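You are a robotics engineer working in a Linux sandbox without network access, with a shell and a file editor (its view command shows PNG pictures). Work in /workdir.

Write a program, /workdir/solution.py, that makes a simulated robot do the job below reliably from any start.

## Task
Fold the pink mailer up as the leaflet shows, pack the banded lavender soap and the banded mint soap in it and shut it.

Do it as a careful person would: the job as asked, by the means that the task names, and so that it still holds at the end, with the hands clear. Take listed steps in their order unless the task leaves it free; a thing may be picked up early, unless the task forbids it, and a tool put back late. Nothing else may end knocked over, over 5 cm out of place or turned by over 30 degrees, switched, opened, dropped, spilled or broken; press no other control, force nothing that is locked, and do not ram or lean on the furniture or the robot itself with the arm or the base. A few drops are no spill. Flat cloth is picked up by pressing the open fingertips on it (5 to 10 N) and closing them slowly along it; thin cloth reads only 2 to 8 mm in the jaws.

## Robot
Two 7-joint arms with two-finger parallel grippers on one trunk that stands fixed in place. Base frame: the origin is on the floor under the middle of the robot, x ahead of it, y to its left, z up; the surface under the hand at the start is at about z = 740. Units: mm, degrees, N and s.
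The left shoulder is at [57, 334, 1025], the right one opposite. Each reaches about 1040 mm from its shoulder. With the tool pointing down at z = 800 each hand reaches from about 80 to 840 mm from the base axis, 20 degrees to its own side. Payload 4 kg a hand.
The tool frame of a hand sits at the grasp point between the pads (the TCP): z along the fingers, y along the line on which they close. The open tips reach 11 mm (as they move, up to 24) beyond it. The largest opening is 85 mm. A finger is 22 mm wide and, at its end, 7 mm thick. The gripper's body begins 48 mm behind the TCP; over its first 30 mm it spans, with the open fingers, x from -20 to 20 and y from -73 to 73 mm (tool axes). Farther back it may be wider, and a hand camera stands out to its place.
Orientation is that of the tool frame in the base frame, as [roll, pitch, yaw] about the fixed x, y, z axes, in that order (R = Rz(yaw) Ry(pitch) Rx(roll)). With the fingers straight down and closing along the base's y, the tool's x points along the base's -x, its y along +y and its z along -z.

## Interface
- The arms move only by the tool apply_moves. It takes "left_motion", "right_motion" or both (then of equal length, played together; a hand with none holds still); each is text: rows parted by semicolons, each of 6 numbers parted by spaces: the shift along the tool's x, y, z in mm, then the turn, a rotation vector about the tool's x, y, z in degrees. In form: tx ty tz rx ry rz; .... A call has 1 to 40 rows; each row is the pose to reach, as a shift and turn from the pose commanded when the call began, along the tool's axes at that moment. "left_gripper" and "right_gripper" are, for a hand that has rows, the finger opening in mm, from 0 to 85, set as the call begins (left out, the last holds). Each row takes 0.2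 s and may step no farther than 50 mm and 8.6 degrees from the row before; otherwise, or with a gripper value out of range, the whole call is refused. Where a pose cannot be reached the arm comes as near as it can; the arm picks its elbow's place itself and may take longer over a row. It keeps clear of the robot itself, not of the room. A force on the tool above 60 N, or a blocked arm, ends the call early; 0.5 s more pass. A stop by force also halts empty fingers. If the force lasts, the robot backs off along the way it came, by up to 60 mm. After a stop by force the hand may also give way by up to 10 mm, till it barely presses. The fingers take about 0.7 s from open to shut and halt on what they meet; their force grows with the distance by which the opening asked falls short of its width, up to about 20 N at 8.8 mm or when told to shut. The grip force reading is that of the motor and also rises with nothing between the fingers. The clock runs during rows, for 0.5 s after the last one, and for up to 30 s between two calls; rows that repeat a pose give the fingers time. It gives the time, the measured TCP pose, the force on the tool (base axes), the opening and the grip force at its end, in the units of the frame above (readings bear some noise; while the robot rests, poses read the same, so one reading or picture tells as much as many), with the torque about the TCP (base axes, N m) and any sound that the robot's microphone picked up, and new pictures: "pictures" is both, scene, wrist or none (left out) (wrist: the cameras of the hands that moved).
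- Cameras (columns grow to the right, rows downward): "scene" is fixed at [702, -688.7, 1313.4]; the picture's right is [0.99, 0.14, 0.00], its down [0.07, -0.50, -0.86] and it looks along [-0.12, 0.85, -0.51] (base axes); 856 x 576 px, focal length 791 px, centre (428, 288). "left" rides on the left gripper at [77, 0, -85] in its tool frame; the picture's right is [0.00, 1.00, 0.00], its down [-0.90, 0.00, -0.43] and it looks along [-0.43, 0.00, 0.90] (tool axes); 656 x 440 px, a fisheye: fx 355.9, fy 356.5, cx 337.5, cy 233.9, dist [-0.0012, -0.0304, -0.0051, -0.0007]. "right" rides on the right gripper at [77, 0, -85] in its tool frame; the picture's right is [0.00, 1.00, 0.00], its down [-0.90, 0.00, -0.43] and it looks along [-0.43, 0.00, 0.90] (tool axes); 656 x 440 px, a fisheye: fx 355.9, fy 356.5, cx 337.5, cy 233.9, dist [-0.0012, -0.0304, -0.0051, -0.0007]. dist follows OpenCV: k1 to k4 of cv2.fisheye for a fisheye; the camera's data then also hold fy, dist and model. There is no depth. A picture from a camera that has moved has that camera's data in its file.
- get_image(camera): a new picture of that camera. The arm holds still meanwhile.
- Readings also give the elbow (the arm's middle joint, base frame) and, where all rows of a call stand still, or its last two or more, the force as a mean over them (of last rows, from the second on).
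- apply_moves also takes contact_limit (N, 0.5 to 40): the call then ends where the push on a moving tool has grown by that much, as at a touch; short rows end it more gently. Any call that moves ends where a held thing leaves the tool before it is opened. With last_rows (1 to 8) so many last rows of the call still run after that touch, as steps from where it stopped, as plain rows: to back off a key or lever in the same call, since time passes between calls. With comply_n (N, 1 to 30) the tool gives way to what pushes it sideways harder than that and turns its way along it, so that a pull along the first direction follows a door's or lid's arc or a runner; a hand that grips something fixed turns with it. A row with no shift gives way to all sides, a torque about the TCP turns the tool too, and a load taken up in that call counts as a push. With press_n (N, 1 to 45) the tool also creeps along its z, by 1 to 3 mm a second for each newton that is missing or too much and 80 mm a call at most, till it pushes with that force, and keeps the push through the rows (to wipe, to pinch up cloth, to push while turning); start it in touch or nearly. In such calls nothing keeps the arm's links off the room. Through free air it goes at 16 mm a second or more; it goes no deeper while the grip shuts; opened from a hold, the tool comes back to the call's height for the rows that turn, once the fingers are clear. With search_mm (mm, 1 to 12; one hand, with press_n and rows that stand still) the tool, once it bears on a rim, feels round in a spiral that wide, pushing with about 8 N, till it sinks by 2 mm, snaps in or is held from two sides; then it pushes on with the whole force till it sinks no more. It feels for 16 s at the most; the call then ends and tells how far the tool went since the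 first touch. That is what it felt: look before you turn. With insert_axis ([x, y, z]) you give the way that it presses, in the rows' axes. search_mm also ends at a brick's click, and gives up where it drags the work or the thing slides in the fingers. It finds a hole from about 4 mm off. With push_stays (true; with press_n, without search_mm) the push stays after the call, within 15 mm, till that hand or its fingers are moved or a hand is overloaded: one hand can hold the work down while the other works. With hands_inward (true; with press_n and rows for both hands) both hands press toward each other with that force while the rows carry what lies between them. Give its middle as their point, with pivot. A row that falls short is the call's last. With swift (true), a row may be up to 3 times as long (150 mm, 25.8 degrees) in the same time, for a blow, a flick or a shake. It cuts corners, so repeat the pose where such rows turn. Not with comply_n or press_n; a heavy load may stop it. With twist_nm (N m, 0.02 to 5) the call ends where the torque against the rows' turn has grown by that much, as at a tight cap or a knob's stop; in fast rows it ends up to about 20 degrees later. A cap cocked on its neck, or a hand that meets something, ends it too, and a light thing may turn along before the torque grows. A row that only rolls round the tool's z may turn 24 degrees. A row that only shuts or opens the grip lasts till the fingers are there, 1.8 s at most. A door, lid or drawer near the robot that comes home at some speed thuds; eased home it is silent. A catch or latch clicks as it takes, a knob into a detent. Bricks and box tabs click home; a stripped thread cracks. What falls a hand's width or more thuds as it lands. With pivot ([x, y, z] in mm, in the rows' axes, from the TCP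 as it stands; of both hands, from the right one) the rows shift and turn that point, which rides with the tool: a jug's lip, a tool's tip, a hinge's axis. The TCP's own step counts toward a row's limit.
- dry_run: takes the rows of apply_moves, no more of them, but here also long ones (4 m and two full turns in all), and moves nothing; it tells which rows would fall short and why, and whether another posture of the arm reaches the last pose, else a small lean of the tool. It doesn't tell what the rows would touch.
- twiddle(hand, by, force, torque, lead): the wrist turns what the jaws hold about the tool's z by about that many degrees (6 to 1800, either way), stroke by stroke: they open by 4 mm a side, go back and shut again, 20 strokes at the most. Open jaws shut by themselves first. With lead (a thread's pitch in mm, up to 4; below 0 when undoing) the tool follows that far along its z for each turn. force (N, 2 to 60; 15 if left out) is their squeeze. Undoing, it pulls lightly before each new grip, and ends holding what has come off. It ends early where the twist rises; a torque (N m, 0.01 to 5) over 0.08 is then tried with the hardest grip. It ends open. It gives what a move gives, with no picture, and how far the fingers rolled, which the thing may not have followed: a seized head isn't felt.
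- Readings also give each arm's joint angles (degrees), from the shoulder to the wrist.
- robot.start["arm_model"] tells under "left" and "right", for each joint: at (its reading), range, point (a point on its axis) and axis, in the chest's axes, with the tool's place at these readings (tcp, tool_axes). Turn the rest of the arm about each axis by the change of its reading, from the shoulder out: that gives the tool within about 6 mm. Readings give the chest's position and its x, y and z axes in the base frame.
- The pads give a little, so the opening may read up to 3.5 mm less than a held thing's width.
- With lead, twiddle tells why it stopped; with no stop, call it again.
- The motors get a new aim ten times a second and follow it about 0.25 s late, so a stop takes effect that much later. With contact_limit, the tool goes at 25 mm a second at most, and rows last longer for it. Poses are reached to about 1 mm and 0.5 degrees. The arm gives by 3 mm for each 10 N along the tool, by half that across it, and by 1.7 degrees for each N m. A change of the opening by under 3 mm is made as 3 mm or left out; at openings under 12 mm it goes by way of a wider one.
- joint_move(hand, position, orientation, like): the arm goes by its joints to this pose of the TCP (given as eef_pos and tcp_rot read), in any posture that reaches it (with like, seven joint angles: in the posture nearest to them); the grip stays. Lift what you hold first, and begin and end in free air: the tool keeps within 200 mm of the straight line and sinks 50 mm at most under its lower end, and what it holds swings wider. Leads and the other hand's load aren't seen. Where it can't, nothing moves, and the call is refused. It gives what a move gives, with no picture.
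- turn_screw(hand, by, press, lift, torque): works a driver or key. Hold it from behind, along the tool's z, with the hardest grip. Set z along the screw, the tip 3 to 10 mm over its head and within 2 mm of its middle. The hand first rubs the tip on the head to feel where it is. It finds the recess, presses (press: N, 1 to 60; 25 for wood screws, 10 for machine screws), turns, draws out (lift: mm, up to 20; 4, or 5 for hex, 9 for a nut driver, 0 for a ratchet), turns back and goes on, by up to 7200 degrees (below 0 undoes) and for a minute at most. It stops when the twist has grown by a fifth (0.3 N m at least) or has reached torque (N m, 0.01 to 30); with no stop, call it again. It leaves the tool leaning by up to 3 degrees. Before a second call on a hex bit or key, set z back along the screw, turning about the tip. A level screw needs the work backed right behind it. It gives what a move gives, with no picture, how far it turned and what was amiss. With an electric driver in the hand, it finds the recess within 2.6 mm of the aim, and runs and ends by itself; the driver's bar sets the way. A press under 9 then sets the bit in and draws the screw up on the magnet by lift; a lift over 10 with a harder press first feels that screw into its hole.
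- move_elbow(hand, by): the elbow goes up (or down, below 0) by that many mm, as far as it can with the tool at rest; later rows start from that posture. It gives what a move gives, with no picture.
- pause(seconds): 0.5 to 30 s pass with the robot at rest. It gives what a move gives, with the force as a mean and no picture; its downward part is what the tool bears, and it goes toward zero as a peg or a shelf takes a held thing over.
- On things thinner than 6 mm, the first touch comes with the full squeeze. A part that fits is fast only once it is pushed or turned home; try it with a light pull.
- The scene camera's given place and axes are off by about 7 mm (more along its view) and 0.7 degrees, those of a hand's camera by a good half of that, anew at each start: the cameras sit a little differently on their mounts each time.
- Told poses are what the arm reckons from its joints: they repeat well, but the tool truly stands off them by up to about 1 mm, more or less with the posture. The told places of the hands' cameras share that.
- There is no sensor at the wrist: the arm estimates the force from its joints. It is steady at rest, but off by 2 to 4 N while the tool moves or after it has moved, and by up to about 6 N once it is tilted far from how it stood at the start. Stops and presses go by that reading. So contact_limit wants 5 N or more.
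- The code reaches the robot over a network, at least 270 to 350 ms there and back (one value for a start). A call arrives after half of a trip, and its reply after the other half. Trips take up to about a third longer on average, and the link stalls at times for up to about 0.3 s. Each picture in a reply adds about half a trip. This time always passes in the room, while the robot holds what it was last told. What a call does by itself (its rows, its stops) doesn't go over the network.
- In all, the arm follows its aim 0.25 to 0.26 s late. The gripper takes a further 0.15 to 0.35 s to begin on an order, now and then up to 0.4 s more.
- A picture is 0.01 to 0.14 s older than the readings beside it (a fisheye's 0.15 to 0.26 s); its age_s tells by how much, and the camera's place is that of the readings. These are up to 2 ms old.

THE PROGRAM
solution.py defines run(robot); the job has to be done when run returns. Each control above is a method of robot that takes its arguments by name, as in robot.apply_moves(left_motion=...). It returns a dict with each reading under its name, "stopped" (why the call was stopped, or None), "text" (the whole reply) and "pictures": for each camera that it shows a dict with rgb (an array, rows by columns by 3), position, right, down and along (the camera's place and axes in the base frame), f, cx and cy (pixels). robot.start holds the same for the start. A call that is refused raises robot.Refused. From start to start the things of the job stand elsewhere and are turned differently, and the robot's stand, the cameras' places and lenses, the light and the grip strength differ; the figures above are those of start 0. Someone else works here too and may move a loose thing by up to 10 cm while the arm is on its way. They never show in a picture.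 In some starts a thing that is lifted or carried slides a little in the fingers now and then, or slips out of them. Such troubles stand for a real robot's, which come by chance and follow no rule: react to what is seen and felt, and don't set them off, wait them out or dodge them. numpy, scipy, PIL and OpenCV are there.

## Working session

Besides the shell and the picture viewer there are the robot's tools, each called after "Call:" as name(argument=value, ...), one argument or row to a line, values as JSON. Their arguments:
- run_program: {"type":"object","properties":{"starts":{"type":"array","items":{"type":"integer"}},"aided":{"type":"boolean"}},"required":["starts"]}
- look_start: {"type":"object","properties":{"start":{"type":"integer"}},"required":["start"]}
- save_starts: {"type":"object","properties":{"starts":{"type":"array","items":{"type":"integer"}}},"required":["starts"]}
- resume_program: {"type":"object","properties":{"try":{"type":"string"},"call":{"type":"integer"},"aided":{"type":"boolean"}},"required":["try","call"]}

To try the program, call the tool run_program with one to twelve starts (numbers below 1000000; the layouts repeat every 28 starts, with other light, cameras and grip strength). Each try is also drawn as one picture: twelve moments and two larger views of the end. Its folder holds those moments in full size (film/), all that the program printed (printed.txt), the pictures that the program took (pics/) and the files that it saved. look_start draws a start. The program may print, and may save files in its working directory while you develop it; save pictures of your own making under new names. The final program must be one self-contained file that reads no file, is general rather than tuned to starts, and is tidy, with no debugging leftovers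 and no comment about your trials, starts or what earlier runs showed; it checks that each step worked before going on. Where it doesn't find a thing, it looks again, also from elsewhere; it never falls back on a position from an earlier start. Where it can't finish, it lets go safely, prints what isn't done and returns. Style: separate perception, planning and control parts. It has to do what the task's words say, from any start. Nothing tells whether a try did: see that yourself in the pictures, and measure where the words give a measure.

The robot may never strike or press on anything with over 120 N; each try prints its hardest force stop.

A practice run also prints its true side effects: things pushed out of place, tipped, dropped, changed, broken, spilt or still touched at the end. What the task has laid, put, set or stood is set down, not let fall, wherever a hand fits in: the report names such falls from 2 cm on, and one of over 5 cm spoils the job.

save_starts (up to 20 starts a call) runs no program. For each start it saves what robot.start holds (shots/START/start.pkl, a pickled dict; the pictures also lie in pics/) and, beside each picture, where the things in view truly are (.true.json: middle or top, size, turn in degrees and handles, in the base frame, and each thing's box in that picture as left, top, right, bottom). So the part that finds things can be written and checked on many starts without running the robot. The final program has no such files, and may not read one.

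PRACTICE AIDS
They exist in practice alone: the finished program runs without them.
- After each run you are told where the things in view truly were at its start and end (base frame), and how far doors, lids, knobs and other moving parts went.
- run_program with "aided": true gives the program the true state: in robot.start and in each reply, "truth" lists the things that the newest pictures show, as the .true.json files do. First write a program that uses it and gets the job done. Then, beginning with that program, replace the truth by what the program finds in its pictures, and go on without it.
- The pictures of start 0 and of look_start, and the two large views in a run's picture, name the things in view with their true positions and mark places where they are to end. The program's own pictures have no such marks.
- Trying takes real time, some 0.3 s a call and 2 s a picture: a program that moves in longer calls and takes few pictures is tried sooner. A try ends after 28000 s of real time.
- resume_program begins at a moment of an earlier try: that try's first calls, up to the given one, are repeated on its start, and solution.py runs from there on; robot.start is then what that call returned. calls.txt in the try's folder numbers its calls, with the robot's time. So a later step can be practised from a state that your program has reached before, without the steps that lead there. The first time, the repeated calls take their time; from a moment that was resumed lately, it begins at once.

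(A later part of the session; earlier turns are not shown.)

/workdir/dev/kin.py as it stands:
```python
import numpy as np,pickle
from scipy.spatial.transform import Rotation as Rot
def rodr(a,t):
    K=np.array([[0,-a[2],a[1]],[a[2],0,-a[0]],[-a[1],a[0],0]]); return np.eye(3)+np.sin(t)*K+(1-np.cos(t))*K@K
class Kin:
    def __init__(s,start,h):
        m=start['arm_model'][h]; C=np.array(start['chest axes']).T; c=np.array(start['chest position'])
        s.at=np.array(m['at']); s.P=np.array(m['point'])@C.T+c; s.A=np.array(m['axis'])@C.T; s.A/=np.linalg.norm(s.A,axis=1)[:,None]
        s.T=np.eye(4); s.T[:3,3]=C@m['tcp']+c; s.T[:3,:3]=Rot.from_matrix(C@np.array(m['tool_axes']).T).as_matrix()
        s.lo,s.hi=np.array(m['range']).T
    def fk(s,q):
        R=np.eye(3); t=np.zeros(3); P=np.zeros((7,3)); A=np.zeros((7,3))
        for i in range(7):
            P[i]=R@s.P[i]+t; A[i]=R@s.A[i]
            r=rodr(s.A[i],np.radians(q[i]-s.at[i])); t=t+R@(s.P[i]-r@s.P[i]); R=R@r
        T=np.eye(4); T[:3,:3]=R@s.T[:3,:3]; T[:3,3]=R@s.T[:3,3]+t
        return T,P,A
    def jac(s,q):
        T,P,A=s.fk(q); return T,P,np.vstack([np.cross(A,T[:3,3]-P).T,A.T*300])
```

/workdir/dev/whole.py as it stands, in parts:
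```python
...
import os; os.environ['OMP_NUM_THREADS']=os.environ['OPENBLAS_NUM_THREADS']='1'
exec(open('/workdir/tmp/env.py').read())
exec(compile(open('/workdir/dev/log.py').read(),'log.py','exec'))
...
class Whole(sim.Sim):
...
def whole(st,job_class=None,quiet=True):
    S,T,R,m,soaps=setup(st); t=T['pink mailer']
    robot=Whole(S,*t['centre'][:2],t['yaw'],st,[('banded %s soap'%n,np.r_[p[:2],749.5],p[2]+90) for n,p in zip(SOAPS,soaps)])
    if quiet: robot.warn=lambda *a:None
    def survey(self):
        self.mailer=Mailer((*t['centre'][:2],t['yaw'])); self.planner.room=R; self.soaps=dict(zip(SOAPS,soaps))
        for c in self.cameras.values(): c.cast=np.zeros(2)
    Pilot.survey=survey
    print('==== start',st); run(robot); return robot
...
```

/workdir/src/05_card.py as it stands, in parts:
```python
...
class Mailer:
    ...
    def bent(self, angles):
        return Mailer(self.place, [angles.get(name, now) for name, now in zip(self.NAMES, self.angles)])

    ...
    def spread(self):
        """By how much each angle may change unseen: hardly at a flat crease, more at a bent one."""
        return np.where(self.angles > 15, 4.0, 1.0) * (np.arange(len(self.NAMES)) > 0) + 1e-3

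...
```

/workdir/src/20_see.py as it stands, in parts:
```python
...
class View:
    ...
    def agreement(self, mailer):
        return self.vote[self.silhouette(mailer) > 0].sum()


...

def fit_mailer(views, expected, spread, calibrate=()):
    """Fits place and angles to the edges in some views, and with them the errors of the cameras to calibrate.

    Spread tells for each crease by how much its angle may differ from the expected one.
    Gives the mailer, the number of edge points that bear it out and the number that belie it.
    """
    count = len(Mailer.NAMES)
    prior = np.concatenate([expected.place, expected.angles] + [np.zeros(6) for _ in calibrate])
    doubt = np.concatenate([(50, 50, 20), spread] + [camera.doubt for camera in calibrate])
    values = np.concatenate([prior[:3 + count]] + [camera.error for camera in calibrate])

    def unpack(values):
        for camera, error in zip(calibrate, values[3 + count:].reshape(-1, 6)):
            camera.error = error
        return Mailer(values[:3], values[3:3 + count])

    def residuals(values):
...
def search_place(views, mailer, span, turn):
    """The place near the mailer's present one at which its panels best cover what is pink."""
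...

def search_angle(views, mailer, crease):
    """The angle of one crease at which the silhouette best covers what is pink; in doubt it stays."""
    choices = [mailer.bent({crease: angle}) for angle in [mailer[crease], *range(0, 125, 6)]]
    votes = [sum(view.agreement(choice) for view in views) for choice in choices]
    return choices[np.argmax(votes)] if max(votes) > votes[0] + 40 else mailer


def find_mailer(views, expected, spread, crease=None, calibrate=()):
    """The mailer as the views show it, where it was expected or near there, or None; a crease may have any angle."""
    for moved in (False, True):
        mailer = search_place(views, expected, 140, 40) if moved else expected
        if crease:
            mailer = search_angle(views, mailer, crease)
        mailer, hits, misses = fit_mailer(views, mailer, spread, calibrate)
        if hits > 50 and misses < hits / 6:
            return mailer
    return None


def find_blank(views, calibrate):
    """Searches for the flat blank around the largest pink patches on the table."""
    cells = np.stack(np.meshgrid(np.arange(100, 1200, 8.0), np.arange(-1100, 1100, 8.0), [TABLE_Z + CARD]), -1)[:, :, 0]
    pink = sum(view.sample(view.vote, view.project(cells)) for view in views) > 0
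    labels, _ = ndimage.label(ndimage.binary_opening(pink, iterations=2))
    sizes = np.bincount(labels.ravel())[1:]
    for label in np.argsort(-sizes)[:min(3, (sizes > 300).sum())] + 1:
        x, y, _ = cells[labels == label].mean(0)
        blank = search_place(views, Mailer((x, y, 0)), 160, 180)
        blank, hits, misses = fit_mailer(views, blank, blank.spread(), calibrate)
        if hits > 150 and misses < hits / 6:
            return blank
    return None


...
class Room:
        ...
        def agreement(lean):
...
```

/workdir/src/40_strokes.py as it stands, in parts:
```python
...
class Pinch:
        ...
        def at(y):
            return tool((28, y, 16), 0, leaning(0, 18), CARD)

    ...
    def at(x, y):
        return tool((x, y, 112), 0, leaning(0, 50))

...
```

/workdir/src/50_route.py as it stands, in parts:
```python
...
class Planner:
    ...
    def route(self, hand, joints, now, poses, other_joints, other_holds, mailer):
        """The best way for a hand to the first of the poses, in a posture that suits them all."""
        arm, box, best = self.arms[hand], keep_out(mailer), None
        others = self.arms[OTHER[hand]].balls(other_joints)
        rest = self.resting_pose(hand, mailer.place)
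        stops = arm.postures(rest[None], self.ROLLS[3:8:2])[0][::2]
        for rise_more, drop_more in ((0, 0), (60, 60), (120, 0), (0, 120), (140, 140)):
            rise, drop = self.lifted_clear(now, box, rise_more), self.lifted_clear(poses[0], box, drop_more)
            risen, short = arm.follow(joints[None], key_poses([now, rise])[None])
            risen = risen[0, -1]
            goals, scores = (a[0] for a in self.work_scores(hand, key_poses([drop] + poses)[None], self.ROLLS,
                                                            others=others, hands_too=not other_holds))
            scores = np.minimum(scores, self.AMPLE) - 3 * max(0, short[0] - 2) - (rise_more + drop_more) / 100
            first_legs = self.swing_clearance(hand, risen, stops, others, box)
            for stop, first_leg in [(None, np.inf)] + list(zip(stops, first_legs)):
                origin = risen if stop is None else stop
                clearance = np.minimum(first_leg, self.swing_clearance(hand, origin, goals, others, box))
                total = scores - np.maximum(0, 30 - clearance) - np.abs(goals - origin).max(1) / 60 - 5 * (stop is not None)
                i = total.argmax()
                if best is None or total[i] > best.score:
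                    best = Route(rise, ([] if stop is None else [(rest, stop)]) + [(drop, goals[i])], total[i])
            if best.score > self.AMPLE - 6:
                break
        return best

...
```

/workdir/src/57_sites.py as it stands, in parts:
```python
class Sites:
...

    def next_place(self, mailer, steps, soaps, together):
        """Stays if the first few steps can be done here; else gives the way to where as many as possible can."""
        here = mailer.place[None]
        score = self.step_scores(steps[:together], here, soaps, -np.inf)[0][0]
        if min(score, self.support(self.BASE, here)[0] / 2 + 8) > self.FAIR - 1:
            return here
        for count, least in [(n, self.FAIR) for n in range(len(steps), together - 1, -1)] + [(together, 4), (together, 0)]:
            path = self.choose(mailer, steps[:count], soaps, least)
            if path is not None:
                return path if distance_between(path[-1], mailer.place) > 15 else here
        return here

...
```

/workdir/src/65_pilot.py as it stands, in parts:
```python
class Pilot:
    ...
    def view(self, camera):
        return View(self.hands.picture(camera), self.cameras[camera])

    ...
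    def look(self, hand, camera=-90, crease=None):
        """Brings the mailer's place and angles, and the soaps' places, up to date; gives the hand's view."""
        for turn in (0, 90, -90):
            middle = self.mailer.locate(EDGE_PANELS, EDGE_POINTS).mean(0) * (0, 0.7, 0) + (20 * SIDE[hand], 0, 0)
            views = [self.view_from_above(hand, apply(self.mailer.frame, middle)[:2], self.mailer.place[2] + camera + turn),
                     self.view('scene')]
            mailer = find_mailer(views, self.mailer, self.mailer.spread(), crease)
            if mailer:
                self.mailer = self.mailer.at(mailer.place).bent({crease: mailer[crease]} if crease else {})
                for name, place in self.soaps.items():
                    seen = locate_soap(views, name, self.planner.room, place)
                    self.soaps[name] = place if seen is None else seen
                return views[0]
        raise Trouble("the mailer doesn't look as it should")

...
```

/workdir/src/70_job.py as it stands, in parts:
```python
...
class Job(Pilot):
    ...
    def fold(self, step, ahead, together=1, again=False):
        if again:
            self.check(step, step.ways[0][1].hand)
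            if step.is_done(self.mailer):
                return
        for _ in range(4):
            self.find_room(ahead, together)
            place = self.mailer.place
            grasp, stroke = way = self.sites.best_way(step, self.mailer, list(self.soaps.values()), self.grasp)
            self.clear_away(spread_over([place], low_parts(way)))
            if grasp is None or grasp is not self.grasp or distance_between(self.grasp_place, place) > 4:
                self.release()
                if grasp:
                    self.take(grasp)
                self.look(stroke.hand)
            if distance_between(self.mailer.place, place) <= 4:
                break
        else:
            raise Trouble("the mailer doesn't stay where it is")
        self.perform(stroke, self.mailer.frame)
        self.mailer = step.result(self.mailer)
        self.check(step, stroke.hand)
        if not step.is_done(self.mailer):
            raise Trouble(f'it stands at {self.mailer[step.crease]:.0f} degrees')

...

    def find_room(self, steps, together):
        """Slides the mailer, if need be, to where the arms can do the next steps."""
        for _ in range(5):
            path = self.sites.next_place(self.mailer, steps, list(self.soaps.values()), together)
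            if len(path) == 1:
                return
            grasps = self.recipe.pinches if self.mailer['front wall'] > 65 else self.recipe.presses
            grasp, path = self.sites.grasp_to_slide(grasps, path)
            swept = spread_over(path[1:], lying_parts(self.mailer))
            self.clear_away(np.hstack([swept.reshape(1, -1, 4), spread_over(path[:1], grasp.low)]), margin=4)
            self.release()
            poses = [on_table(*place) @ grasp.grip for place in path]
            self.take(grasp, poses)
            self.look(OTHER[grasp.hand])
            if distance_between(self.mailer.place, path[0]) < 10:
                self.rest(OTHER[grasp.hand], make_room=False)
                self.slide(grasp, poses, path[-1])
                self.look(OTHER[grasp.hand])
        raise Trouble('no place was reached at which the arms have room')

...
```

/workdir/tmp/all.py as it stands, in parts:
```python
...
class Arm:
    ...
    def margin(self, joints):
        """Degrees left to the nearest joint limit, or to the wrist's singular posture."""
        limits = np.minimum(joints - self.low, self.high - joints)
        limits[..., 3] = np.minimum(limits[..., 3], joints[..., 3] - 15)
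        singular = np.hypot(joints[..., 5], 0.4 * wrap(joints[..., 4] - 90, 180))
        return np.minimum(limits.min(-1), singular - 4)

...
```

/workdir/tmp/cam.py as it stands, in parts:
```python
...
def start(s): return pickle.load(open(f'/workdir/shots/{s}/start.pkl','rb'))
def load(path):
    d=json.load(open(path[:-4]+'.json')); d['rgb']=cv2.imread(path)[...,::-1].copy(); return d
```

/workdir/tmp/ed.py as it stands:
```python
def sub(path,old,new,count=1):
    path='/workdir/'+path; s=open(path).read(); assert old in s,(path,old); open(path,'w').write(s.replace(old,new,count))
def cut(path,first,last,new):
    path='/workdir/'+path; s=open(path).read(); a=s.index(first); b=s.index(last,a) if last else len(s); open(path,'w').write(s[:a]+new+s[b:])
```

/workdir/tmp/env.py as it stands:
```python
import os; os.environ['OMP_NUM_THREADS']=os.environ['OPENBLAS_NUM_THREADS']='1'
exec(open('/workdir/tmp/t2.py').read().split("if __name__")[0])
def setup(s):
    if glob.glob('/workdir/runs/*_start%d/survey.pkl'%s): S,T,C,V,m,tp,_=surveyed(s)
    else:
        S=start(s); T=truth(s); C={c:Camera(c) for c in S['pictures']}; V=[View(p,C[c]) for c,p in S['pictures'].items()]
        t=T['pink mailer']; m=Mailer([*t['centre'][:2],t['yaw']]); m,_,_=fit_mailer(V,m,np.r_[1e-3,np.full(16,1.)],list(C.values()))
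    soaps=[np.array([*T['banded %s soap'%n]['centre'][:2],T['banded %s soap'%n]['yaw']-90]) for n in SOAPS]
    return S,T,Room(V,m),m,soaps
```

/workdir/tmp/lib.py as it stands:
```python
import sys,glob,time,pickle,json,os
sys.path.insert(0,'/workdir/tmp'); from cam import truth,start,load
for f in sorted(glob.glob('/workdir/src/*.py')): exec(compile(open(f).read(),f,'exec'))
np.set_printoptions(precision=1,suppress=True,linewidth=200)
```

View /workdir/tmp/a.png

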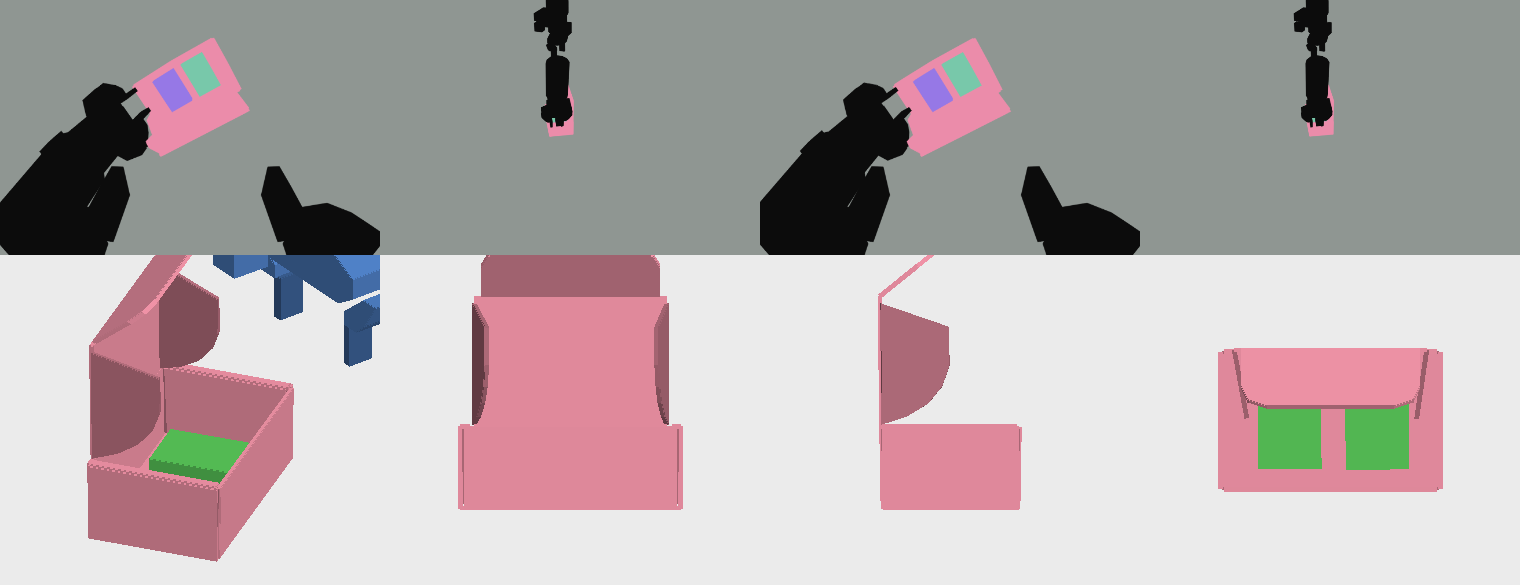

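```bash
cd /workdir && cat runs/042_start22/printed.txt | cut -c1-300; python - <<'EOF'
import pickle,numpy as np
S=pickle.load(open('/workdir/shots/0/start.pkl','rb'))
print(S['arm_model']['left']['range'],S['arm_model']['right']['range'])
EOF
sed -n 95,215p dev/sim.py
```

```text
[0 0s] finding the things: [391.1  85.3 -85.2] e(-0.3 0.1 0.8) l [625. 279.  15.] e[-2.   2.6 -1. ] m [ 684. -269. -251.] e[ 1.1  6.6 -0.2]
[18 65s] front wall: G18l L24r e(0.8 -1.2 0.8) S24r L33r FW=38 e(-0.1 -0.2 0.4)
[33 108s] front wall: G34l L41r e(0.8 -1.1 0.4) S41r L50r FW=81 e(0.8 -1.0 0.5) LFE-0/-9 RFE-0/-9
[50 143s] back wall: G51r L61l e(-1.0 0.0 0.5) LFE-0/-9 RFE-0/-9 S61l L72l BW=23 e(-0.8 -0.4 -0.0) LFE-0/-9 RFE-0/-9
[72 203s] back wall: G73r L80l e(-1.0 -0.5 -0.0) LFE-0/-9 RFE-0/-9 S80l L91l BW=87 e(-1.3 -0.3 0.1) LFE-0/-9 LBE-0/-11 RFE-0/-9 RBE-0/-11
[91 257s] right back ear: STOP[92] stopped in row 3 (right hand): the held thing left the tool; the comma G93r L102l e(-1.6 -0.3 0.0) FW81/90 LFE-0/-9 LBE-0/-11 RFE-0/-9 RBE-0/-11 slider [401.  87. -91.]>[520.  30. -90.] L113l e(-1.3 -1.0 -0.1) FW81/90 BW87/76 LFE-0/-9 LBE-0/-11 RFE-0/-9 RBE-0/-11 G
[137 395s] right front ear: S137r L147r RFE=82 e(-1.2 0.2 -0.0) FW81/90 BW87/71 LFE-0/-9 LBE-0/-11
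[147 430s] left back ear: G149r L160l e(-1.4 -0.6 0.9) FW81/90 BW87/72 LFE-0/-8 LBE-0/-11 S160l L171l LBE=82 e(-1.2 -0.2 0.8) FW81/90 BW87/73 LFE-0/-8
[171 515s] left front ear: S171l L182l LFE=82 e(-1.7 -0.9 0.8) FW81/90 BW87/73
[182 553s] back wall: S182l L192l BW=87 e(-1.1 0.1 0.8) FW81/90
[192 581s] left outer wall: S192l heard:click, click L214l LOW=88 e(-1.5 0.4 -0.3)
[214 638s] right outer wall: G216l L226r e(-0.1 -0.8 -0.1) S226r STOP[233] stopped in row 10 (right hand): the held thing left the tool; the comm heard:click, click L249r ROW=86 e(-2.7 -0.6 0.3)
[249 736s] packing the lavender soap: pick l l t8 s50 sc14 w50 L270l e(-1.0 0.0 0.5)
[270 787s] packing the mint soap: pick m r t8 s50 sc14 w50 L289r e(-2.2 -0.6 0.8)
[289 843s] tuck flap: G289r L297l e(-0.8 1.3 0.6) S297l L313l TF=121 e(-1.4 0.7 -0.1) TF121/57
[313 919s] right wing: G315l L324r e(-1.7 -1.3 -0.1) TF121/57 S324r L335r RW=103 e(-1.5 -0.7 0.6) TF121/57
[335 1002s] left wing: STOP[336] stopped in row 2 (left hand): the held thing left the tool; the comman G338r L348l e(-1.6 0.1 -0.5) TF121/57 S348l L359l LW=98 e(-0.4 0.2 -0.4) TF121/57
[359 1086s] lid: STOP[360] stopped in row 2 (right hand): the held thing left the tool; the comma L365l e(0.6 -0.2 -0.3) TF121/57 S365l L378l L=92 e(-2.9 0.2 0.3) LW90/102 RW90/101
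[378 1133s] taking the hands away:
The mailer is folded, packed and shut.
FW89 BW91 L91 TF89 LOW90 LWT91 LIW88 LFE90 LBE90 LW102 ROW90 RWT93 RIW86 RFE90 RBE90 RW101
calls 380 sim 1147 real 2445
[[-175.0, 175.0], [-126.0, 126.0], [-175.0, 175.0], [2.0, 145.0], [-175.0, 175.0], [-117.0, 117.0], [-175.0, 175.0]] [[-175.0, 175.0], [-126.0, 126.0], [-175.0, 175.0], [2.0, 145.0], [-175.0, 175.0], [-117.0, 117.0], [-175.0, 175.0]]
        if not s.physics:
            for h in s.H: s.put(h); s.w[h]=s.aim[h]
            mujoco.mj_forward(m,d); return
        Q={h:Rot.from_matrix(A[h][:3,:3])*Rot.from_rotvec(Rot.from_matrix(A[h][:3,:3].T@G[h][:3,:3]).as_rotvec()*np.arange(1,n+1)[:,None]/n) for h in s.H}; Q={h:Q[h].as_quat(scalar_first=True) for h in s.H}
        J={h:m.joint(h) for h in s.H}; e=np.zeros(3)
        for h in s.H:
            a=J[h].dofadr[0]; m.dof_damping[a:a+3]=90; m.dof_damping[a+3:a+6]=1.2
        for i in range(n):
            t=(i+1)/n
            for h in s.H:
                qa,a=J[h].qposadr[0],J[h].dofadr[0]; R=d.xmat[J[h].bodyid[0]].reshape(3,3)
                dp=(A[h][:3,3]*(1-t)+G[h][:3,3]*t+s.bias[h])/1000-d.qpos[qa:qa+3]; F=1600*dp+1200*R[:,2]*(R[:,2]@dp)
                mujoco.mju_subQuat(e,Q[h][i],d.qpos[qa+3:qa+7]); d.qfrc_applied[a:a+3]=F+(0,0,0.98); d.qfrc_applied[a+3:a+6]=34*e; s.F[h]=-F
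                s.w[h]+=np.clip(s.aim[h]-(8.8 if s.aim[h]==0 else 0)-s.w[h],-.5,.5); f1,f2=d.joint(h+'1'),d.joint(h+'-1'); w=(f1.qpos[0]+f2.qpos[0])*1000
                g=np.clip((max(s.w[h],-8.8)-w)*2.3,-20,20); c=(f2.qpos[0]-f1.qpos[0])*8000
                f1.qfrc_applied[0]=g+c; f2.qfrc_applied[0]=g-c
                for k in('1','-1'): m.body(h+k).pos[2]=reach(np.clip(w,0,85))/1000
            th=np.degrees(d.qpos[s.qa]); s.top=np.maximum(s.top,th); rest=np.maximum(0,.53*s.top-7+.0006*s.top**2); top=np.maximum(s.top,13)
            k=s.stiff*s.len*1e-3*np.minimum(top/15,1)*(1+top/500)/(top-rest)
            m.jnt_stiffness[m.dof_jntid[s.da]]=np.degrees(k); m.qpos_spring[s.qa]=np.radians(rest)
            s.latch(th)
            mujoco.mj_step(m,d,4)
            if i%12==0: s.contacts()
    def latch(s,th):
        a={p[0]:t for p,t in zip(s.P,th)}
        for n in('left ','right '):
            if n not in s.latched and a[n+'outer wall']>80 and a[n+'wall top']+a[n+'inner wall']>174: s.latched.add(n)
            if n in s.latched:
                for i,p in enumerate(s.P):
                    if p[0] in(n+'outer wall',n+'wall top',n+'inner wall'): s.m.qpos_spring[s.qa[i]]=np.pi/2; s.m.jnt_stiffness[s.m.dof_jntid[s.da[i]]]=8
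        if len(s.latched)==2:
            for i,p in enumerate(s.P):
                if p[0] in('front wall','back wall'): s.m.qpos_spring[s.qa[i]]=np.radians(getattr(s,'bw',89)); s.m.jnt_stiffness[s.m.dof_jntid[s.da[i]]]=6
    def contacts(s,show=False):
        m,d=s.m,s.d; f=np.zeros(6); tot={}
        for i in range(d.ncon):
            c=d.contact[i]; a,b=sorted((m.geom(c.geom1).name,m.geom(c.geom2).name)); mujoco.mj_contactForce(m,d,i,f); tot[a,b]=tot.get((a,b),0)+f[0]
        for (a,b),v in tot.items():
            hand=[x for x in(a,b) if x.startswith(s.H)]
            if show and v>0.2 and not(b=='table' and not hand): print('      %s | %s %.1f'%(a,b,v))
            if v>0.2 and hand and(len(hand)==2 or 'pad' not in hand[0] or v>40): s.warn((a,b),v,'%s|%s %.1fN'%(a,b,v))
    def gaps(s):
        m,d=s.m,s.d
        G={h:[g for g in range(m.ngeom) if m.geom(g).name.startswith(h)] for h in s.H}
        v,a,b=min((mujoco.mj_geomDistance(m,d,a,b,0.03,None),a,b) for a in G['left'] for b in G['right'])
        if v<0.01: s.warn('gap',-v,'gap %s|%s %.0f'%(m.geom(a).name,m.geom(b).name,v*1000))
    def reply(s):
        d=s.d; o={'time_s':s.t,'stopped':None,'text':'time_s','pictures':{}}; mujoco.mj_forward(s.m,d)
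        for h in s.H:
            b=d.body(h); o.update({h+'_eef_pos':b.xpos*1000-s.bias[h],h+'_tcp_rot':Rot.from_matrix(b.xmat.reshape(3,3)).as_euler('xyz',degrees=True),h+'_force':s.F[h],h+'_joint angles':s.q[h].copy(),
                h+'_grip_width':(d.joint(h+'1').qpos[0]+d.joint(h+'-1').qpos[0])*1000})
        def thing(n,b):
            R=b.xmat.reshape(3,3); return {'name':n,'centre':b.xpos*1000,'yaw':np.degrees(np.arctan2(R[1,0],R[0,0])),'tilt':np.degrees(np.arccos(min(1,R[2,2])))}
        o['truth']=[thing('pink mailer',d.body('b'))]+[{'name':'pink mailer '+p[0],'now':np.degrees(d.qpos[a]),'pivot':d.body('b'+p[0]).xpos*1000} for p,a in zip(s.P,s.qa)]+[thing(n,d.body('s'+n)) for n,_,_ in s.soaps]
        if s.seen: print('    ! [%d]'%s.calls,'; '.join(t for v,t in s.seen.values())); s.seen={}
        return o
    def apply_moves(s,**kw):
        s.calls+=1; rows={}
        for h in s.H:
            if kw.get(h+'_motion'):
                v=np.array([r.split() for r in kw[h+'_motion'].split(';')],float); rows[h]=[s.cmd[h]@pose(r[:3],Rot.from_rotvec(r[3:],degrees=True).as_matrix()) for r in v]
            if kw.get(h+'_gripper') is not None: s.aim[h]=kw[h+'_gripper']
        for i in range(len(next(iter(rows.values())))): s.run({h:rows[h][i] if h in rows else s.cmd[h] for h in s.H},0.2); s.gaps()
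        s.run(s.cmd,0.5 if s.aim==s.w else 0.8); return s.reply()
    def joint_move(s,hand,position,orientation,like):
        s.calls+=1; old=s.cmd[hand]; s.cmd[hand]=pose(position,Rot.from_euler('xyz',orientation,degrees=True).as_matrix()); s.carry(old,s.cmd[hand]); s.q[hand]=np.array(like); s.put(hand); s.run(s.cmd,0.1); s.gaps(); return s.reply()
    def carry(s,A,B):
        for n,_,_ in s.soaps:
            b=s.d.body('s'+n)
            if np.linalg.norm(b.xpos*1000-A[:3,3])<35:
                T=B@np.linalg.inv(A)@pose(b.xpos*1000,b.xmat.reshape(3,3)); a=s.m.jnt_qposadr[s.m.body('s'+n).jntadr[0]]
                s.d.qpos[a:a+3]=T[:3,3]/1000; s.d.qpos[a+3:a+7]=Rot.from_matrix(T[:3,:3]).as_quat(scalar_first=True)
    def pause(s,seconds): s.calls+=1; s.run(s.cmd,0.2); s.t+=seconds; return s.reply()
    def get_image(s,camera): s.calls+=1; return s.reply()
    def draw(s,views=((200,30),(-90,0),(180,0),(-90,90)),k=1.25,size=(380,330),c=None):
        """orthographic views (azimuth of the viewer and elevation, mailer frame)"""
        m,d=s.m,s.d; b=d.body('b'); yaw=np.arctan2(b.xmat[3],b.xmat[0]); out=[]
        from scipy.spatial import ConvexHull
        for az,el in getattr(s,"views",None) or views:
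            a,e=np.radians(az)+yaw,np.radians(el); v=np.array([np.cos(a)*np.cos(e),np.sin(a)*np.cos(e),np.sin(e)]); r=np.array([-np.sin(a),np.cos(a),0]); u=np.cross(v,r)
            im=np.full((size[1],size[0],3),235,np.uint8); zb=np.full(im.shape[:2],-1e9); o=b.xpos*1000+b.xmat.reshape(3,3)@np.array(c or(0,0,70))
            for g in range(1,m.ngeom):
                z=m.geom_size[g]; t=m.geom_type[g]; n=m.geom(g).name
                if t==7: i=m.geom_dataid[g]; V=m.mesh_vert[m.mesh_vertadr[i]:][:m.mesh_vertnum[i]]
                elif t==6: V=np.array([(x,y,w) for x in(-1,1) for y in(-1,1) for w in(-1,1)])*z
                else: V=np.array([(z[0]*np.cos(p),z[0]*np.sin(p),w*z[1]) for p in np.arange(12)*np.pi/6 for w in(-1,1)])
                V=((V@d.geom_xmat[g].reshape(3,3).T+d.geom_xpos[g])*1000-o)@np.array([r,-u,v]).T*k+(size[0]/2,size[1]/2,0)
                col=np.array((170,150,245) if n[0]=='c' else (90,200,90) if n[0]=='s' else (200,130,80) if n[0]=='l' else (120,120,120))*(1.0 if 'ear' not in n and 'wing' not in n and 'pad' not in n else .75)
                H=ConvexHull(V,qhull_options='QJ')
                for tri,eq in zip(H.simplices,H.equations):
                    if eq[2]<0.02: continue
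                    mk=np.zeros(im.shape[:2],np.uint8); cv2.fillConvexPoly(mk,np.round(V[tri,:2]*16).astype(np.int32),1,8,4); yy,xx=np.nonzero(mk)
                    zz=np.minimum(-(eq[0]*xx+eq[1]*yy+eq[3])/eq[2],V[tri,2].max()); ok=zz>zb[yy,xx]; zb[yy[ok],xx[ok]]=zz[ok]; im[yy[ok],xx[ok]]=col*(0.62+0.38*(eq[:3]@(0.4,-0.5,0.77)))
            out.append(im)
        return np.hstack(out)
```

```bash
cd /workdir && sed -n 60,95p dev/sim.py
```

```text
        s.H=('left','right'); s.K={h:Kin(S,h) for h in s.H}; s.q={h:np.array(S[h+'_joint angles']) for h in s.H}; s.cmd={h:s.K[h].fk(s.q[h])[0] for h in s.H}
        s.w={h:85. for h in s.H}; s.aim=dict(s.w); s.F={h:np.zeros(3) for h in s.H}; s.soaps=soaps; s.seen={}; s.worst={}; s.calls=0; s.t=0; s.latched=set(); s.bias=bias or {h:np.zeros(3) for h in s.H}
        for i,p in enumerate(s.P):
            v=preset.get(''.join(w[0] for w in p[0].split()).upper())
            if v: s.top[i]=v; s.d.qpos[s.qa[i]]=np.radians(min(90,.53*v-7+.0006*v*v) if 'top' not in p[0] and 'inner' not in p[0] and 'outer' not in p[0] else 90)
        for h in s.H:
            s.put(h)
            for k in(1,-1): s.d.joint(h+str(k)).qpos=0.0425
        s.run(s.cmd,0.1); s.start=s.reply(); s.start.update({k:S[k] for k in('arm_model','chest axes','chest position')})
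    def put(s,h):
        j=s.d.joint(h); j.qpos[:3]=(s.cmd[h][:3,3]+s.bias[h])/1000; j.qpos[3:]=Rot.from_matrix(s.cmd[h][:3,:3]).as_quat(scalar_first=True); j.qvel[:]=0
    def warn(s,key,val,txt):
        if key not in s.seen or val>s.seen[key][0]: s.seen[key]=(val,txt)
    def arms(s,G):
        pts={}
        for h in s.H:
            K=s.K[h]; q=s.q[h]
            for i in range(6):
                T,P,J=K.jac(q); e=np.r_[G[h][:3,3]-T[:3,3],Rot.from_matrix(G[h][:3,:3]@T[:3,:3].T).as_rotvec()*300]
                if np.linalg.norm(e)<0.1: break
                q=q+np.degrees(J.T@np.linalg.solve(J@J.T+25*np.eye(6),e))
            s.q[h]=q; pts[h]=P; mg=np.minimum(q-K.lo,K.hi-q); j=mg.argmin()
            if mg[j]<8: s.warn((h,'lim',j),-mg[j],'%s j%d=%.0f'%(h,j+1,q[j]))
            sg=np.hypot(q[5],.4*(q[4]%180-90))
            if sg<12: s.warn((h,'sing'),-sg,'%s sing=%.0f'%(h,sg))
            if np.linalg.norm(e)>1: s.warn((h,'reach'),np.linalg.norm(e),'%s short %.0f'%(h,np.linalg.norm(e)))
            dp=min(segdist(P[a],P[b],np.array([0,0,700.]),np.array([0,0,1900.])) for a,b in((1,3),(3,5),(5,6)))
            if dp<115: s.warn((h,'pole'),-dp,'%s pole %.0f'%(h,dp))
        for h in s.H: pts[h]=np.vstack([pts[h],G[h][:3,3]-150*G[h][:3,2]])
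        L=((1,3),(3,5),(5,7)); da=min(segdist(pts['left'][a],pts['left'][b],pts['right'][c],pts['right'][d]) for a,b in L for c,d in L)
        if da<105: s.warn('arms',-da,'arms %.0f'%da)
    def run(s,G,dur):
        m,d=s.m,s.d; n=int(dur/0.004) ; A=dict(s.cmd); s.t+=dur
        for t in(.5,1): s.arms({h:pose(A[h][:3,3]*(1-t)+G[h][:3,3]*t,A[h][:3,:3]@Rot.from_rotvec(Rot.from_matrix(A[h][:3,:3].T@G[h][:3,:3]).as_rotvec()*t).as_matrix()) for h in s.H})
        s.cmd=dict(G)
        if not s.physics:
```

```bash
cd /workdir && cat > tmp/e.py <<'EOF'
exec(open('/workdir/tmp/ed.py').read())
sub('src/50_route.py','''            scores = np.minimum(scores, self.AMPLE) - 3 * max(0, short[0] - 2) - (rise_more + drop_more) / 100
''','''            strain = 3 * max(0, short[0] - 2) + 2 * max(0, min(8, arm.margin(joints)) - arm.margin(risen))
            scores = np.minimum(scores, self.AMPLE) - strain - (rise_more + drop_more) / 100
''')
cut('src/20_see.py','def search_angle(','def find_blank(','''def search_angle(views, mailer, crease):
    """The angle of one crease at which the silhouette best covers what is pink; in doubt it stays."""
    choices = [mailer.bent({crease: angle}) for angle in range(0, 125, 6)]
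    votes = [sum(view.agreement(choice) for view in views) - 4 * abs(choice[crease] - mailer[crease]) for choice in choices]
    stays = max(votes) < sum(view.agreement(mailer) for view in views) + 40
    return mailer if stays else choices[np.argmax(votes)]


def find_mailer(views, expected, crease=None):
    """The mailer as the views show it, where it was expected or near there, or None; a crease may have any angle."""
    for moved in (False, True):
        mailer = search_place(views, expected, 140, 40) if moved else expected
        mailer, hits, misses = fit_mailer(views, mailer)
        other = search_angle(views, mailer, crease) if crease else mailer
        if other is not mailer:
            mailer, hits, misses = fit_mailer(views, expected.at(mailer.place).bent({crease: other[crease]}))
        if hits > 50 and misses < hits / 6:
            return mailer
    return None


''')
sub('src/20_see.py','def fit_mailer(views, expected, spread, calibrate=()):','def fit_mailer(views, expected, calibrate=()):')
sub('src/20_see.py','''    Spread tells for each crease by how much its angle may differ from the expected one.
''','')
sub('src/20_see.py','[(50, 50, 20), spread]','[(50, 50, 20), expected.spread()]')
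sub('src/20_see.py','fit_mailer(views, blank, blank.spread(), calibrate)','fit_mailer(views, blank, calibrate)')
sub('src/65_pilot.py','find_mailer(views, self.mailer, self.mailer.spread(), crease)','find_mailer(views, self.mailer, crease)')
sub('tmp/env.py','fit_mailer(V,m,np.r_[1e-3,np.full(16,1.)],list(C.values()))','fit_mailer(V,m,list(C.values()))')
sub('src/57_sites.py','''    def next_place(self, mailer, steps, soaps, together):
        """Stays if the first few steps can be done here; else gives the way to where as many as possible can."""''','''    def next_place(self, mailer, steps, soaps, together, enough):
        """Stays if the first few steps score enough here; else gives the way to where as many as possible can be done."""''')
sub('src/57_sites.py','''/ 2 + 8) > self.FAIR - 1:''','''/ 2 + 8) > enough:''')
cut('src/70_job.py','    def find_room(','            grasp, path =','''    def find_room(self, steps, together, choosy=False):
        """Slides the mailer, if need be, to where the arms can do the next steps."""
        can_pinch = self.mailer['front wall'] > 65
        for enough in [13 if choosy else 11 if can_pinch else 8] + [7] * 4:
            path = self.sites.next_place(self.mailer, steps, list(self.soaps.values()), together, enough)
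            if len(path) == 1:
                return
            grasps = self.recipe.pinches if can_pinch else self.recipe.presses
''')
sub('src/70_job.py','self.find_room(ahead, together)','self.find_room(ahead, together, choosy=again)')
sub('dev/sim.py','s.q[hand]=np.array(like);','s.t+=np.abs(s.q[hand]-like).max()/20+1; s.q[hand]=np.array(like);')
EOF
python tmp/e.py; grep -n "fit_mailer\|find_mailer" tmp/t2.py; (python dev/whole.py -w 21 > tmp/o21.txt 2>&1 & python dev/whole.py -w 2 > tmp/o2.txt 2>&1; wait); cut -c1-330 tmp/o21.txt tmp/o2.txt
```

```text
6:    m,h,mi=fit_mailer(V,Mailer(tp+(4,-3,1)),np.r_[1e-3,np.full(16,1.)],list(C.values()))
Traceback (most recent call last):
  File "/workdir/dev/whole.py", line 41, in <module>
    robot=whole(int(st),quiet='-w' not in sys.argv)
  File "/workdir/dev/whole.py", line 31, in whole
    S,T,R,m,soaps=setup(st); t=T['pink mailer']
                  ~~~~~^^^^
  File "<string>", line 4, in setup
  File "<string>", line 6, in surveyed
TypeError: fit_mailer() takes from 2 to 3 positional arguments but 4 were given
Traceback (most recent call last):
  File "/workdir/dev/whole.py", line 41, in <module>
    robot=whole(int(st),quiet='-w' not in sys.argv)
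  File "/workdir/dev/whole.py", line 31, in whole
    S,T,R,m,soaps=setup(st); t=T['pink mailer']
                  ~~~~~^^^^
  File "<string>", line 4, in setup
  File "<string>", line 6, in surveyed
TypeError: fit_mailer() takes from 2 to 3 positional arguments but 4 were given
```

```bash
cd /workdir && sed -i 's/np.r_\[1e-3,np.full(16,1.)\],//' tmp/t2.py; (python dev/whole.py -w 21 > tmp/o21.txt 2>&1 & python dev/whole.py -w 2 > tmp/o2.txt 2>&1; wait); cut -c1-330 tmp/o21.txt tmp/o2.txt
```

```text
==== start 21
[0 0s] finding the things: [558. 363.   9.]  l [343. 551. -80.] m [ 870.  585. -223.]
[0 0s] front wall:
stack([swept.reshape(1, -1, 4), spread_over(path[:1], grasp.low)]), margin=4)
    ~~~~~~~~~~~~~~~^^^^^^^^^^^^^^^^^^^^^^^^^^^^^^^^^^^^^^^^^^^^^^^^^^^^^^^^^^^^^^^^^^^^^^^^^^^^^^^^^^
  File "/workdir/src/70_job.py", line 124, in clear_away
    self.set_aside(name, self.pick_up(name, self.recipe.fetching_grips), balls[0])
                         ~~~~~~~~~~~~^^^^^^^^^^^^^^^^^^^^^^^^^^^^^^^^^^
  File "log.py", line 88, in pick_up
  File "/workdir/src/70_job.py", line 162, in pick_up
    seen = locate_soap([self.view(hand)], name, self.planner.room, expected)
                        ~~~~~~~~~^^^^^^
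  File "/workdir/src/65_pilot.py", line 15, in view
    return View(self.hands.picture(camera), self.cameras[camera])
                ~~~~~~~~~~~~~~~~~~^^^^^^^^
  File "log.py", line 27, in picture2
    for _,col,px in sorted(items,key=lambda t:t[0]): cv2.fillConvexPoly(im,cv2.convexHull(np.round(np.clip(px,-3000,3000)*8).astype(np.int32)),col,cv2.LINE_AA,3)
            ^^^^^^^^^^^^^^^^^^^^^^^^^^^^^^
  File "/workdir/dev/whole.py", line 17, in get_image
    o=super().get_image(camera); p=dict(s.S['pictures'][camera])
                                        ~~~^^^^^^^^^^^^
KeyError: 'pictures'

FW0 BW-0 L-0 TF0 LOW0 LWT-0 LIW0 LFE-0 LBE0 LW0 ROW0 RWT-0 RIW0 RFE-0 RBE0 RW0
calls 2 sim 6 real 7 {'apply_moves': [2, 7]}
Traceback (most recent call last):
  File "/workdir/dev/whole.py", line 42, in <module>
    cv2.imwrite('/workdir/tmp/a.png',np.vstack([np.hstack([cv2.resize(i[...,::-1],(380,255)) for i in robot.last[-4:]]),robot.draw()]))
                                                                                                      ^^^^^^^^^^
AttributeError: 'Whole' object has no attribute 'last'
==== start 2
[0 0s] finding the things: [403. -70. -88.]  l [446. 253.  -3.] m [ 686. -225.  -18.]
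[0 0s] front wall: G0r L4l e(1.1 0.0 0.1)
 ~~~~^^^^^^^^^^^^^^^^^^^
  File "log.py", line 96, in task2
  File "/workdir/src/70_job.py", line 75, in fold
    self.look(stroke.hand)
    ~~~~~~~~~^^^^^^^^^^^^^
  File "log.py", line 77, in look
  File "/workdir/src/65_pilot.py", line 75, in look
    views = [self.view_from_above(hand, apply(self.mailer.frame, middle)[:2], self.mailer.place[2] + camera + turn),
             ~~~~~~~~~~~~~~~~~~~~^^^^^^^^^^^^^^^^^^^^^^^^^^^^^^^^^^^^^^^^^^^^^^^^^^^^^^^^^^^^^^^^^^^^^^^^^^^^^^^^^^
  File "/workdir/src/65_pilot.py", line 69, in view_from_above
    return self.view(hand)
           ~~~~~~~~~^^^^^^
  File "/workdir/src/65_pilot.py", line 15, in view
    return View(self.hands.picture(camera), self.cameras[camera])
                ~~~~~~~~~~~~~~~~~~^^^^^^^^
  File "log.py", line 27, in picture2
    for _,col,px in sorted(items,key=lambda t:t[0]): cv2.fillConvexPoly(im,cv2.convexHull(np.round(np.clip(px,-3000,3000)*8).astype(np.int32)),col,cv2.LINE_AA,3)
            ^^^^^^^^^^^^^^^^^^^^^^^^^^^^^^
  File "/workdir/dev/whole.py", line 17, in get_image
    o=super().get_image(camera); p=dict(s.S['pictures'][camera])
                                        ~~~^^^^^^^^^^^^
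KeyError: 'pictures'

FW0 BW0 L-0 TF0 LOW0 LWT-0 LIW-0 LFE0 LBE0 LW-0 ROW0 RWT-0 RIW0 RFE0 RBE0 RW-0
calls 4 sim 12 real 2 {'joint_move': [1, 6], 'apply_moves': [3, 5]}
Traceback (most recent call last):
  File "/workdir/dev/whole.py", line 42, in <module>
    cv2.imwrite('/workdir/tmp/a.png',np.vstack([np.hstack([cv2.resize(i[...,::-1],(380,255)) for i in robot.last[-4:]]),robot.draw()]))
                                                                                                      ^^^^^^^^^^
AttributeError: 'Whole' object has no attribute 'last'
```

```bash
cd /workdir && python - <<'EOF'
exec(open('/workdir/tmp/ed.py').read())
sub('dev/whole.py',"robot=Whole(S,","S=start(st); robot=Whole(S,")
EOF
(python dev/whole.py -w 21 > tmp/o21.txt 2>&1 & python dev/whole.py -w 2 > tmp/o2.txt 2>&1; wait); cut -c1-330 tmp/o21.txt tmp/o2.txt
```

```text
==== start 21
[0 0s] finding the things: [558. 363.   9.]  l [343. 551. -80.] m [ 870.  585. -223.]
    ! [20] c:left outer wall|left:pad1 46.9N
[0 0s] front wall: pick l l t0 s50 sc14 w50 G12l L18r e(0.9 -1.0 0.1) slidel [558. 362.   9.]>[400. 330. -90.] L23r e(0.6 0.2 -0.2) G24l L30r e(0.7 0.3 -0.1) S30r L39r FW=38 e(0.6 1.2 -0.1)
[39 73s] front wall: G40l L46r e(0.7 0.6 0.0) S46r L55r FW=76 e(0.9 -0.6 0.1)
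    ! [86] left j6=113
    ! [87] left j6=119
[55 96s] back wall: G56r L67l e(0.5 1.2 0.1) FW76/90 slider [413. 323. -79.]>[ 380.  330. -100.] L72l e(0.4 1.6 0.2) FW76/90 G74r L80l e(-0.4 1.2 -0.0) S80l rtl-1(j4) rtl6() L91l BW=24 e(-0.6 -0.3 -0.1)
[91 188s] back wall: G92l L102r e(0.2 1.1 -0.1) S102r L111r BW=80 e(0.6 2.3 -0.1)
    ! [136] arms 84
    ! [147] right sing=9
[111 258s] right back ear: G112r L122l e(-0.3 3.1 0.5) FW76/90 slider [ 387.  330. -102.]>[440. 330. -90.] L127l e(-0.2 2.5 0.3) FW76/90 G129l rtr-22(sw-10) L140r e(0.4 0.8 -0.1) FW76/90 S140r L151r RBE=82 e(0.4 0.7 -0.2) FW76/90
[151 375s] right front ear: S151r L161r RFE=82 e(0.7 1.3 -0.2) FW76/90
[161 399s] left back ear: G163r L174l e(-0.1 1.9 0.2) FW76/90 S174l L184l LBE=78 e(0.2 1.8 0.3) FW76/90 LBE78/86
[184 458s] left front ear: S184l L193l LFE=80 e(0.3 1.4 0.0) FW76/90 LBE78/86
    ! [197] c:left lid wing|left:link-1 2.3N
    ! [198] c:left lid wing|left:link-1 1.3N
[193 480s] back wall: S193l L202l BW=81 e(-0.1 1.3 0.2) FW76/90 LBE78/86
[202 500s] left outer wall: S202l L223l LOW=87 e(-0.7 0.3 0.1) BW88/80 LWT92/85
[223 550s] right outer wall: G225l L234r e(0.5 -0.4 0.3) BW88/80 LWT92/85 S234r rtr-62(j-61)
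Trouble in folding the right outer wall: the right arm has no free way
[236 570s] right outer wall: L239r ROW=-0 e(0.4 -0.2 0.2) BW88/80 LWT92/85 G239l L246r e(0.4 -0.3 0.3) BW88/80 LWT92/85 S246r rtr-62(j-61)
Trouble in folding the right outer wall: the right arm has no free way
[248 579s] right outer wall: L251r ROW=-0 e(0.5 -0.2 0.2) BW88/80 LWT92/85 G251l L258r e(0.4 -0.3 0.3) BW88/80 LWT92/85 S258r rtr-62(j-61)
Trouble in folding the right outer wall: the right arm has no free way
[260 588s] right outer wall: L263r ROW=-0 e(0.4 -0.2 0.2) BW88/80 LWT92/85 G263l L270r e(0.4 -0.3 0.3) BW88/80 LWT92/85 S270r rtr-62(j-61)
Trouble in folding the right outer wall: the right arm has no free way
[270 595s] taking the hands away:
Not done: folding the right outer wall, packing the lavender soap, packing the mint soap, folding the tuck flap, folding the right wing, folding the left wing, folding the lid
FW90 BW80 L0 TF-0 LOW89 LWT85 LIW90 LFE90 LBE90 LW-0 ROW-0 RWT-0 RIW-0 RFE81 RBE85 RW-0
calls 275 sim 615 real 101 {'apply_moves': [181, 360], 'joint_move': [29, 216], 'pause': [6, 32]}
==== start 2
[0 0s] finding the things: [403. -70. -88.]  l [446. 253.  -3.] m [ 686. -225.  -18.]
[0 0s] front wall: G0r L6l e(-1.2 -0.7 -0.1) S6l L15l FW=39 e(-1.2 -0.4 -0.1)
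[15 30s] front wall: G16r L22l e(-1.1 -0.3 -0.1) S22l L31l FW=78 e(-1.3 -0.9 -0.1)
[31 56s] back wall: G32l L42r e(-1.0 -0.5 -0.1) FW78/90 slidel [402. -65. -89.]>[380. -30. -70.] L47r e(-0.9 0.4 -0.0) FW78/90 G49r rtl3(sw20) L58l e(-2.5 -1.2 -0.2) G59r L66l e(-2.6 -1.1 -0.2) S66l L77l BW=25 e(-1.9 -0.6 -0.2)
[77 165s] back wall: G78r L85l e(-1.0 0.5 -0.0) S85l L94l BW=78 e(-0.8 -0.2 -0.2)
[94 210s] right back ear: G95r L104l e(-1.2 -0.6 -0.2) FW78/90 slider [380. -25. -71.]>[520. -30. -90.] L109l e(-0.9 -1.9 -0.4) FW78/90 G111l L122r e(-1.7 -1.4 -0.1) FW78/90 S122r rtr3(j9 r8) L132r RBE=80 e(-1.5 -1.4 -0.1) FW78/90
[132 321s] right front ear: S132r L142r RFE=80 e(-0.9 -1.0 -0.0) FW78/90
[142 354s] left back ear: G144r L154l e(-0.9 -2.0 -0.5) FW78/90 S154l L164l LBE=79 e(-1.0 -1.9 -0.4) FW78/90
[164 413s] left front ear: S164l L174l LFE=81 e(-1.4 -1.0 -0.3) FW78/90
    ! [178] c:left lid wing|left:link-1 1.2N
    ! [179] c:left lid wing|left:link-1 1.3N
[174 442s] back wall: S174l L184l BW=78 e(-1.3 -1.9 -0.5) FW78/90
[184 467s] left outer wall: S184l L205l LOW=89 e(-2.0 -1.5 -0.8) BW88/80
    ! [235] c:lid|right:camera 0.7N; c:right lid wing|right:camera 0.4N
    ! [236] c:lid|right:camera 1.1N; c:right lid wing|right:camera 0.4N
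    ! [237] c:lid|right:camera 0.6N; c:right lid wing|right:camera 0.2N
    ! [239] c:tuck flap|right:camera 0.2N
[205 509s] right outer wall: G207l L216r e(-1.5 -1.2 -0.0) FW89/81 BW88/81 G218l L225r e(-1.6 -1.2 0.0) FW89/81 BW88/81 S225r L245r ROW=85 e(-1.1 -1.3 -0.3)
[245 582s] packing the lavender soap: pick l l t8 s50 sc14 w50 L264l e(-1.7 -1.4 -0.6)
[264 621s] packing the mint soap: pick m r t8 s50 sc14 w50 L281r e(-1.8 -1.3 -0.3)
    ! [294] c:right lid wing|right:knuckles 3.0N; c:tuck flap|right:plug 4.6N; c:left lid wing|left:knuckles 2.1N
    ! [295] c:right lid wing|right:knuckles 2.4N; c:left lid wing|left:knuckles 1.2N
    ! [296] c:right lid wing|right:knuckles 2.4N; c:left lid wing|left:knuckles 1.3N
[281 662s] tuck flap: G281r L288l e(-1.6 -1.5 -0.5) S288l L302l TF=57 e(-2.7 -1.6 -0.5)
    ! [317] c:right lid wing|right:link1 2.1N
[302 722s] right wing: G304l L314r e(-1.9 -1.3 -0.3) S314r L324r RW=95 e(-1.6 -1.4 -0.3)
[324 791s] left wing: G326r L336l e(-2.5 -1.5 -0.6) S336l L347l LW=103 e(-2.2 -1.5 -0.6)
[347 857s] lid: L352l e(-2.2 -1.4 -0.5) S352l L365l L=49 e(-2.3 -1.7 -0.4) TF88/58 LW90/101 RW90/101
Trouble in folding the lid: it stands at 49 degrees
[367 892s] lid: L370l L=49 e(-2.3 -1.5 -0.3) TF88/58 LW90/101 RW90/101 L373l e(-2.2 -1.6 -0.3) TF88/58 LW90/101 RW90/101 S373l L386l L=49 e(-2.1 -1.6 -0.3) TF88/58 LW90/101 RW90/101
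Trouble in folding the lid: it stands at 49 degrees
[388 926s] lid: L391l L=49 e(-2.1 -1.5 -0.3) TF88/58 LW90/101 RW90/101 L394l e(-2.1 -1.5 -0.3) TF88/58 LW90/101 RW90/101 S394l L407l L=49 e(-2.2 -1.6 -0.3) TF88/58 LW90/101 RW90/101
Trouble in folding the lid: it stands at 49 degrees
[407 957s] lid: L410l L=49 e(-2.1 -1.6 -0.3) TF88/58 LW90/101 RW90/101 L413l e(-2.2 -1.5 -0.3) TF88/58 LW90/101 RW90/101 S413l L426l L=49 e(-2.1 -1.6 -0.3) TF88/58 LW90/101 RW90/101
Trouble in folding the lid: it stands at 49 degrees
[426 990s] taking the hands away:
Not done: folding the lid
FW91 BW88 L47 TF58 LOW89 LWT85 LIW89 LFE90 LBE90 LW101 ROW89 RWT85 RIW89 RFE90 RBE90 RW101
calls 428 sim 999 real 152 {'joint_move': [37, 262], 'apply_moves': [290, 652], 'pause': [13, 88]}
```

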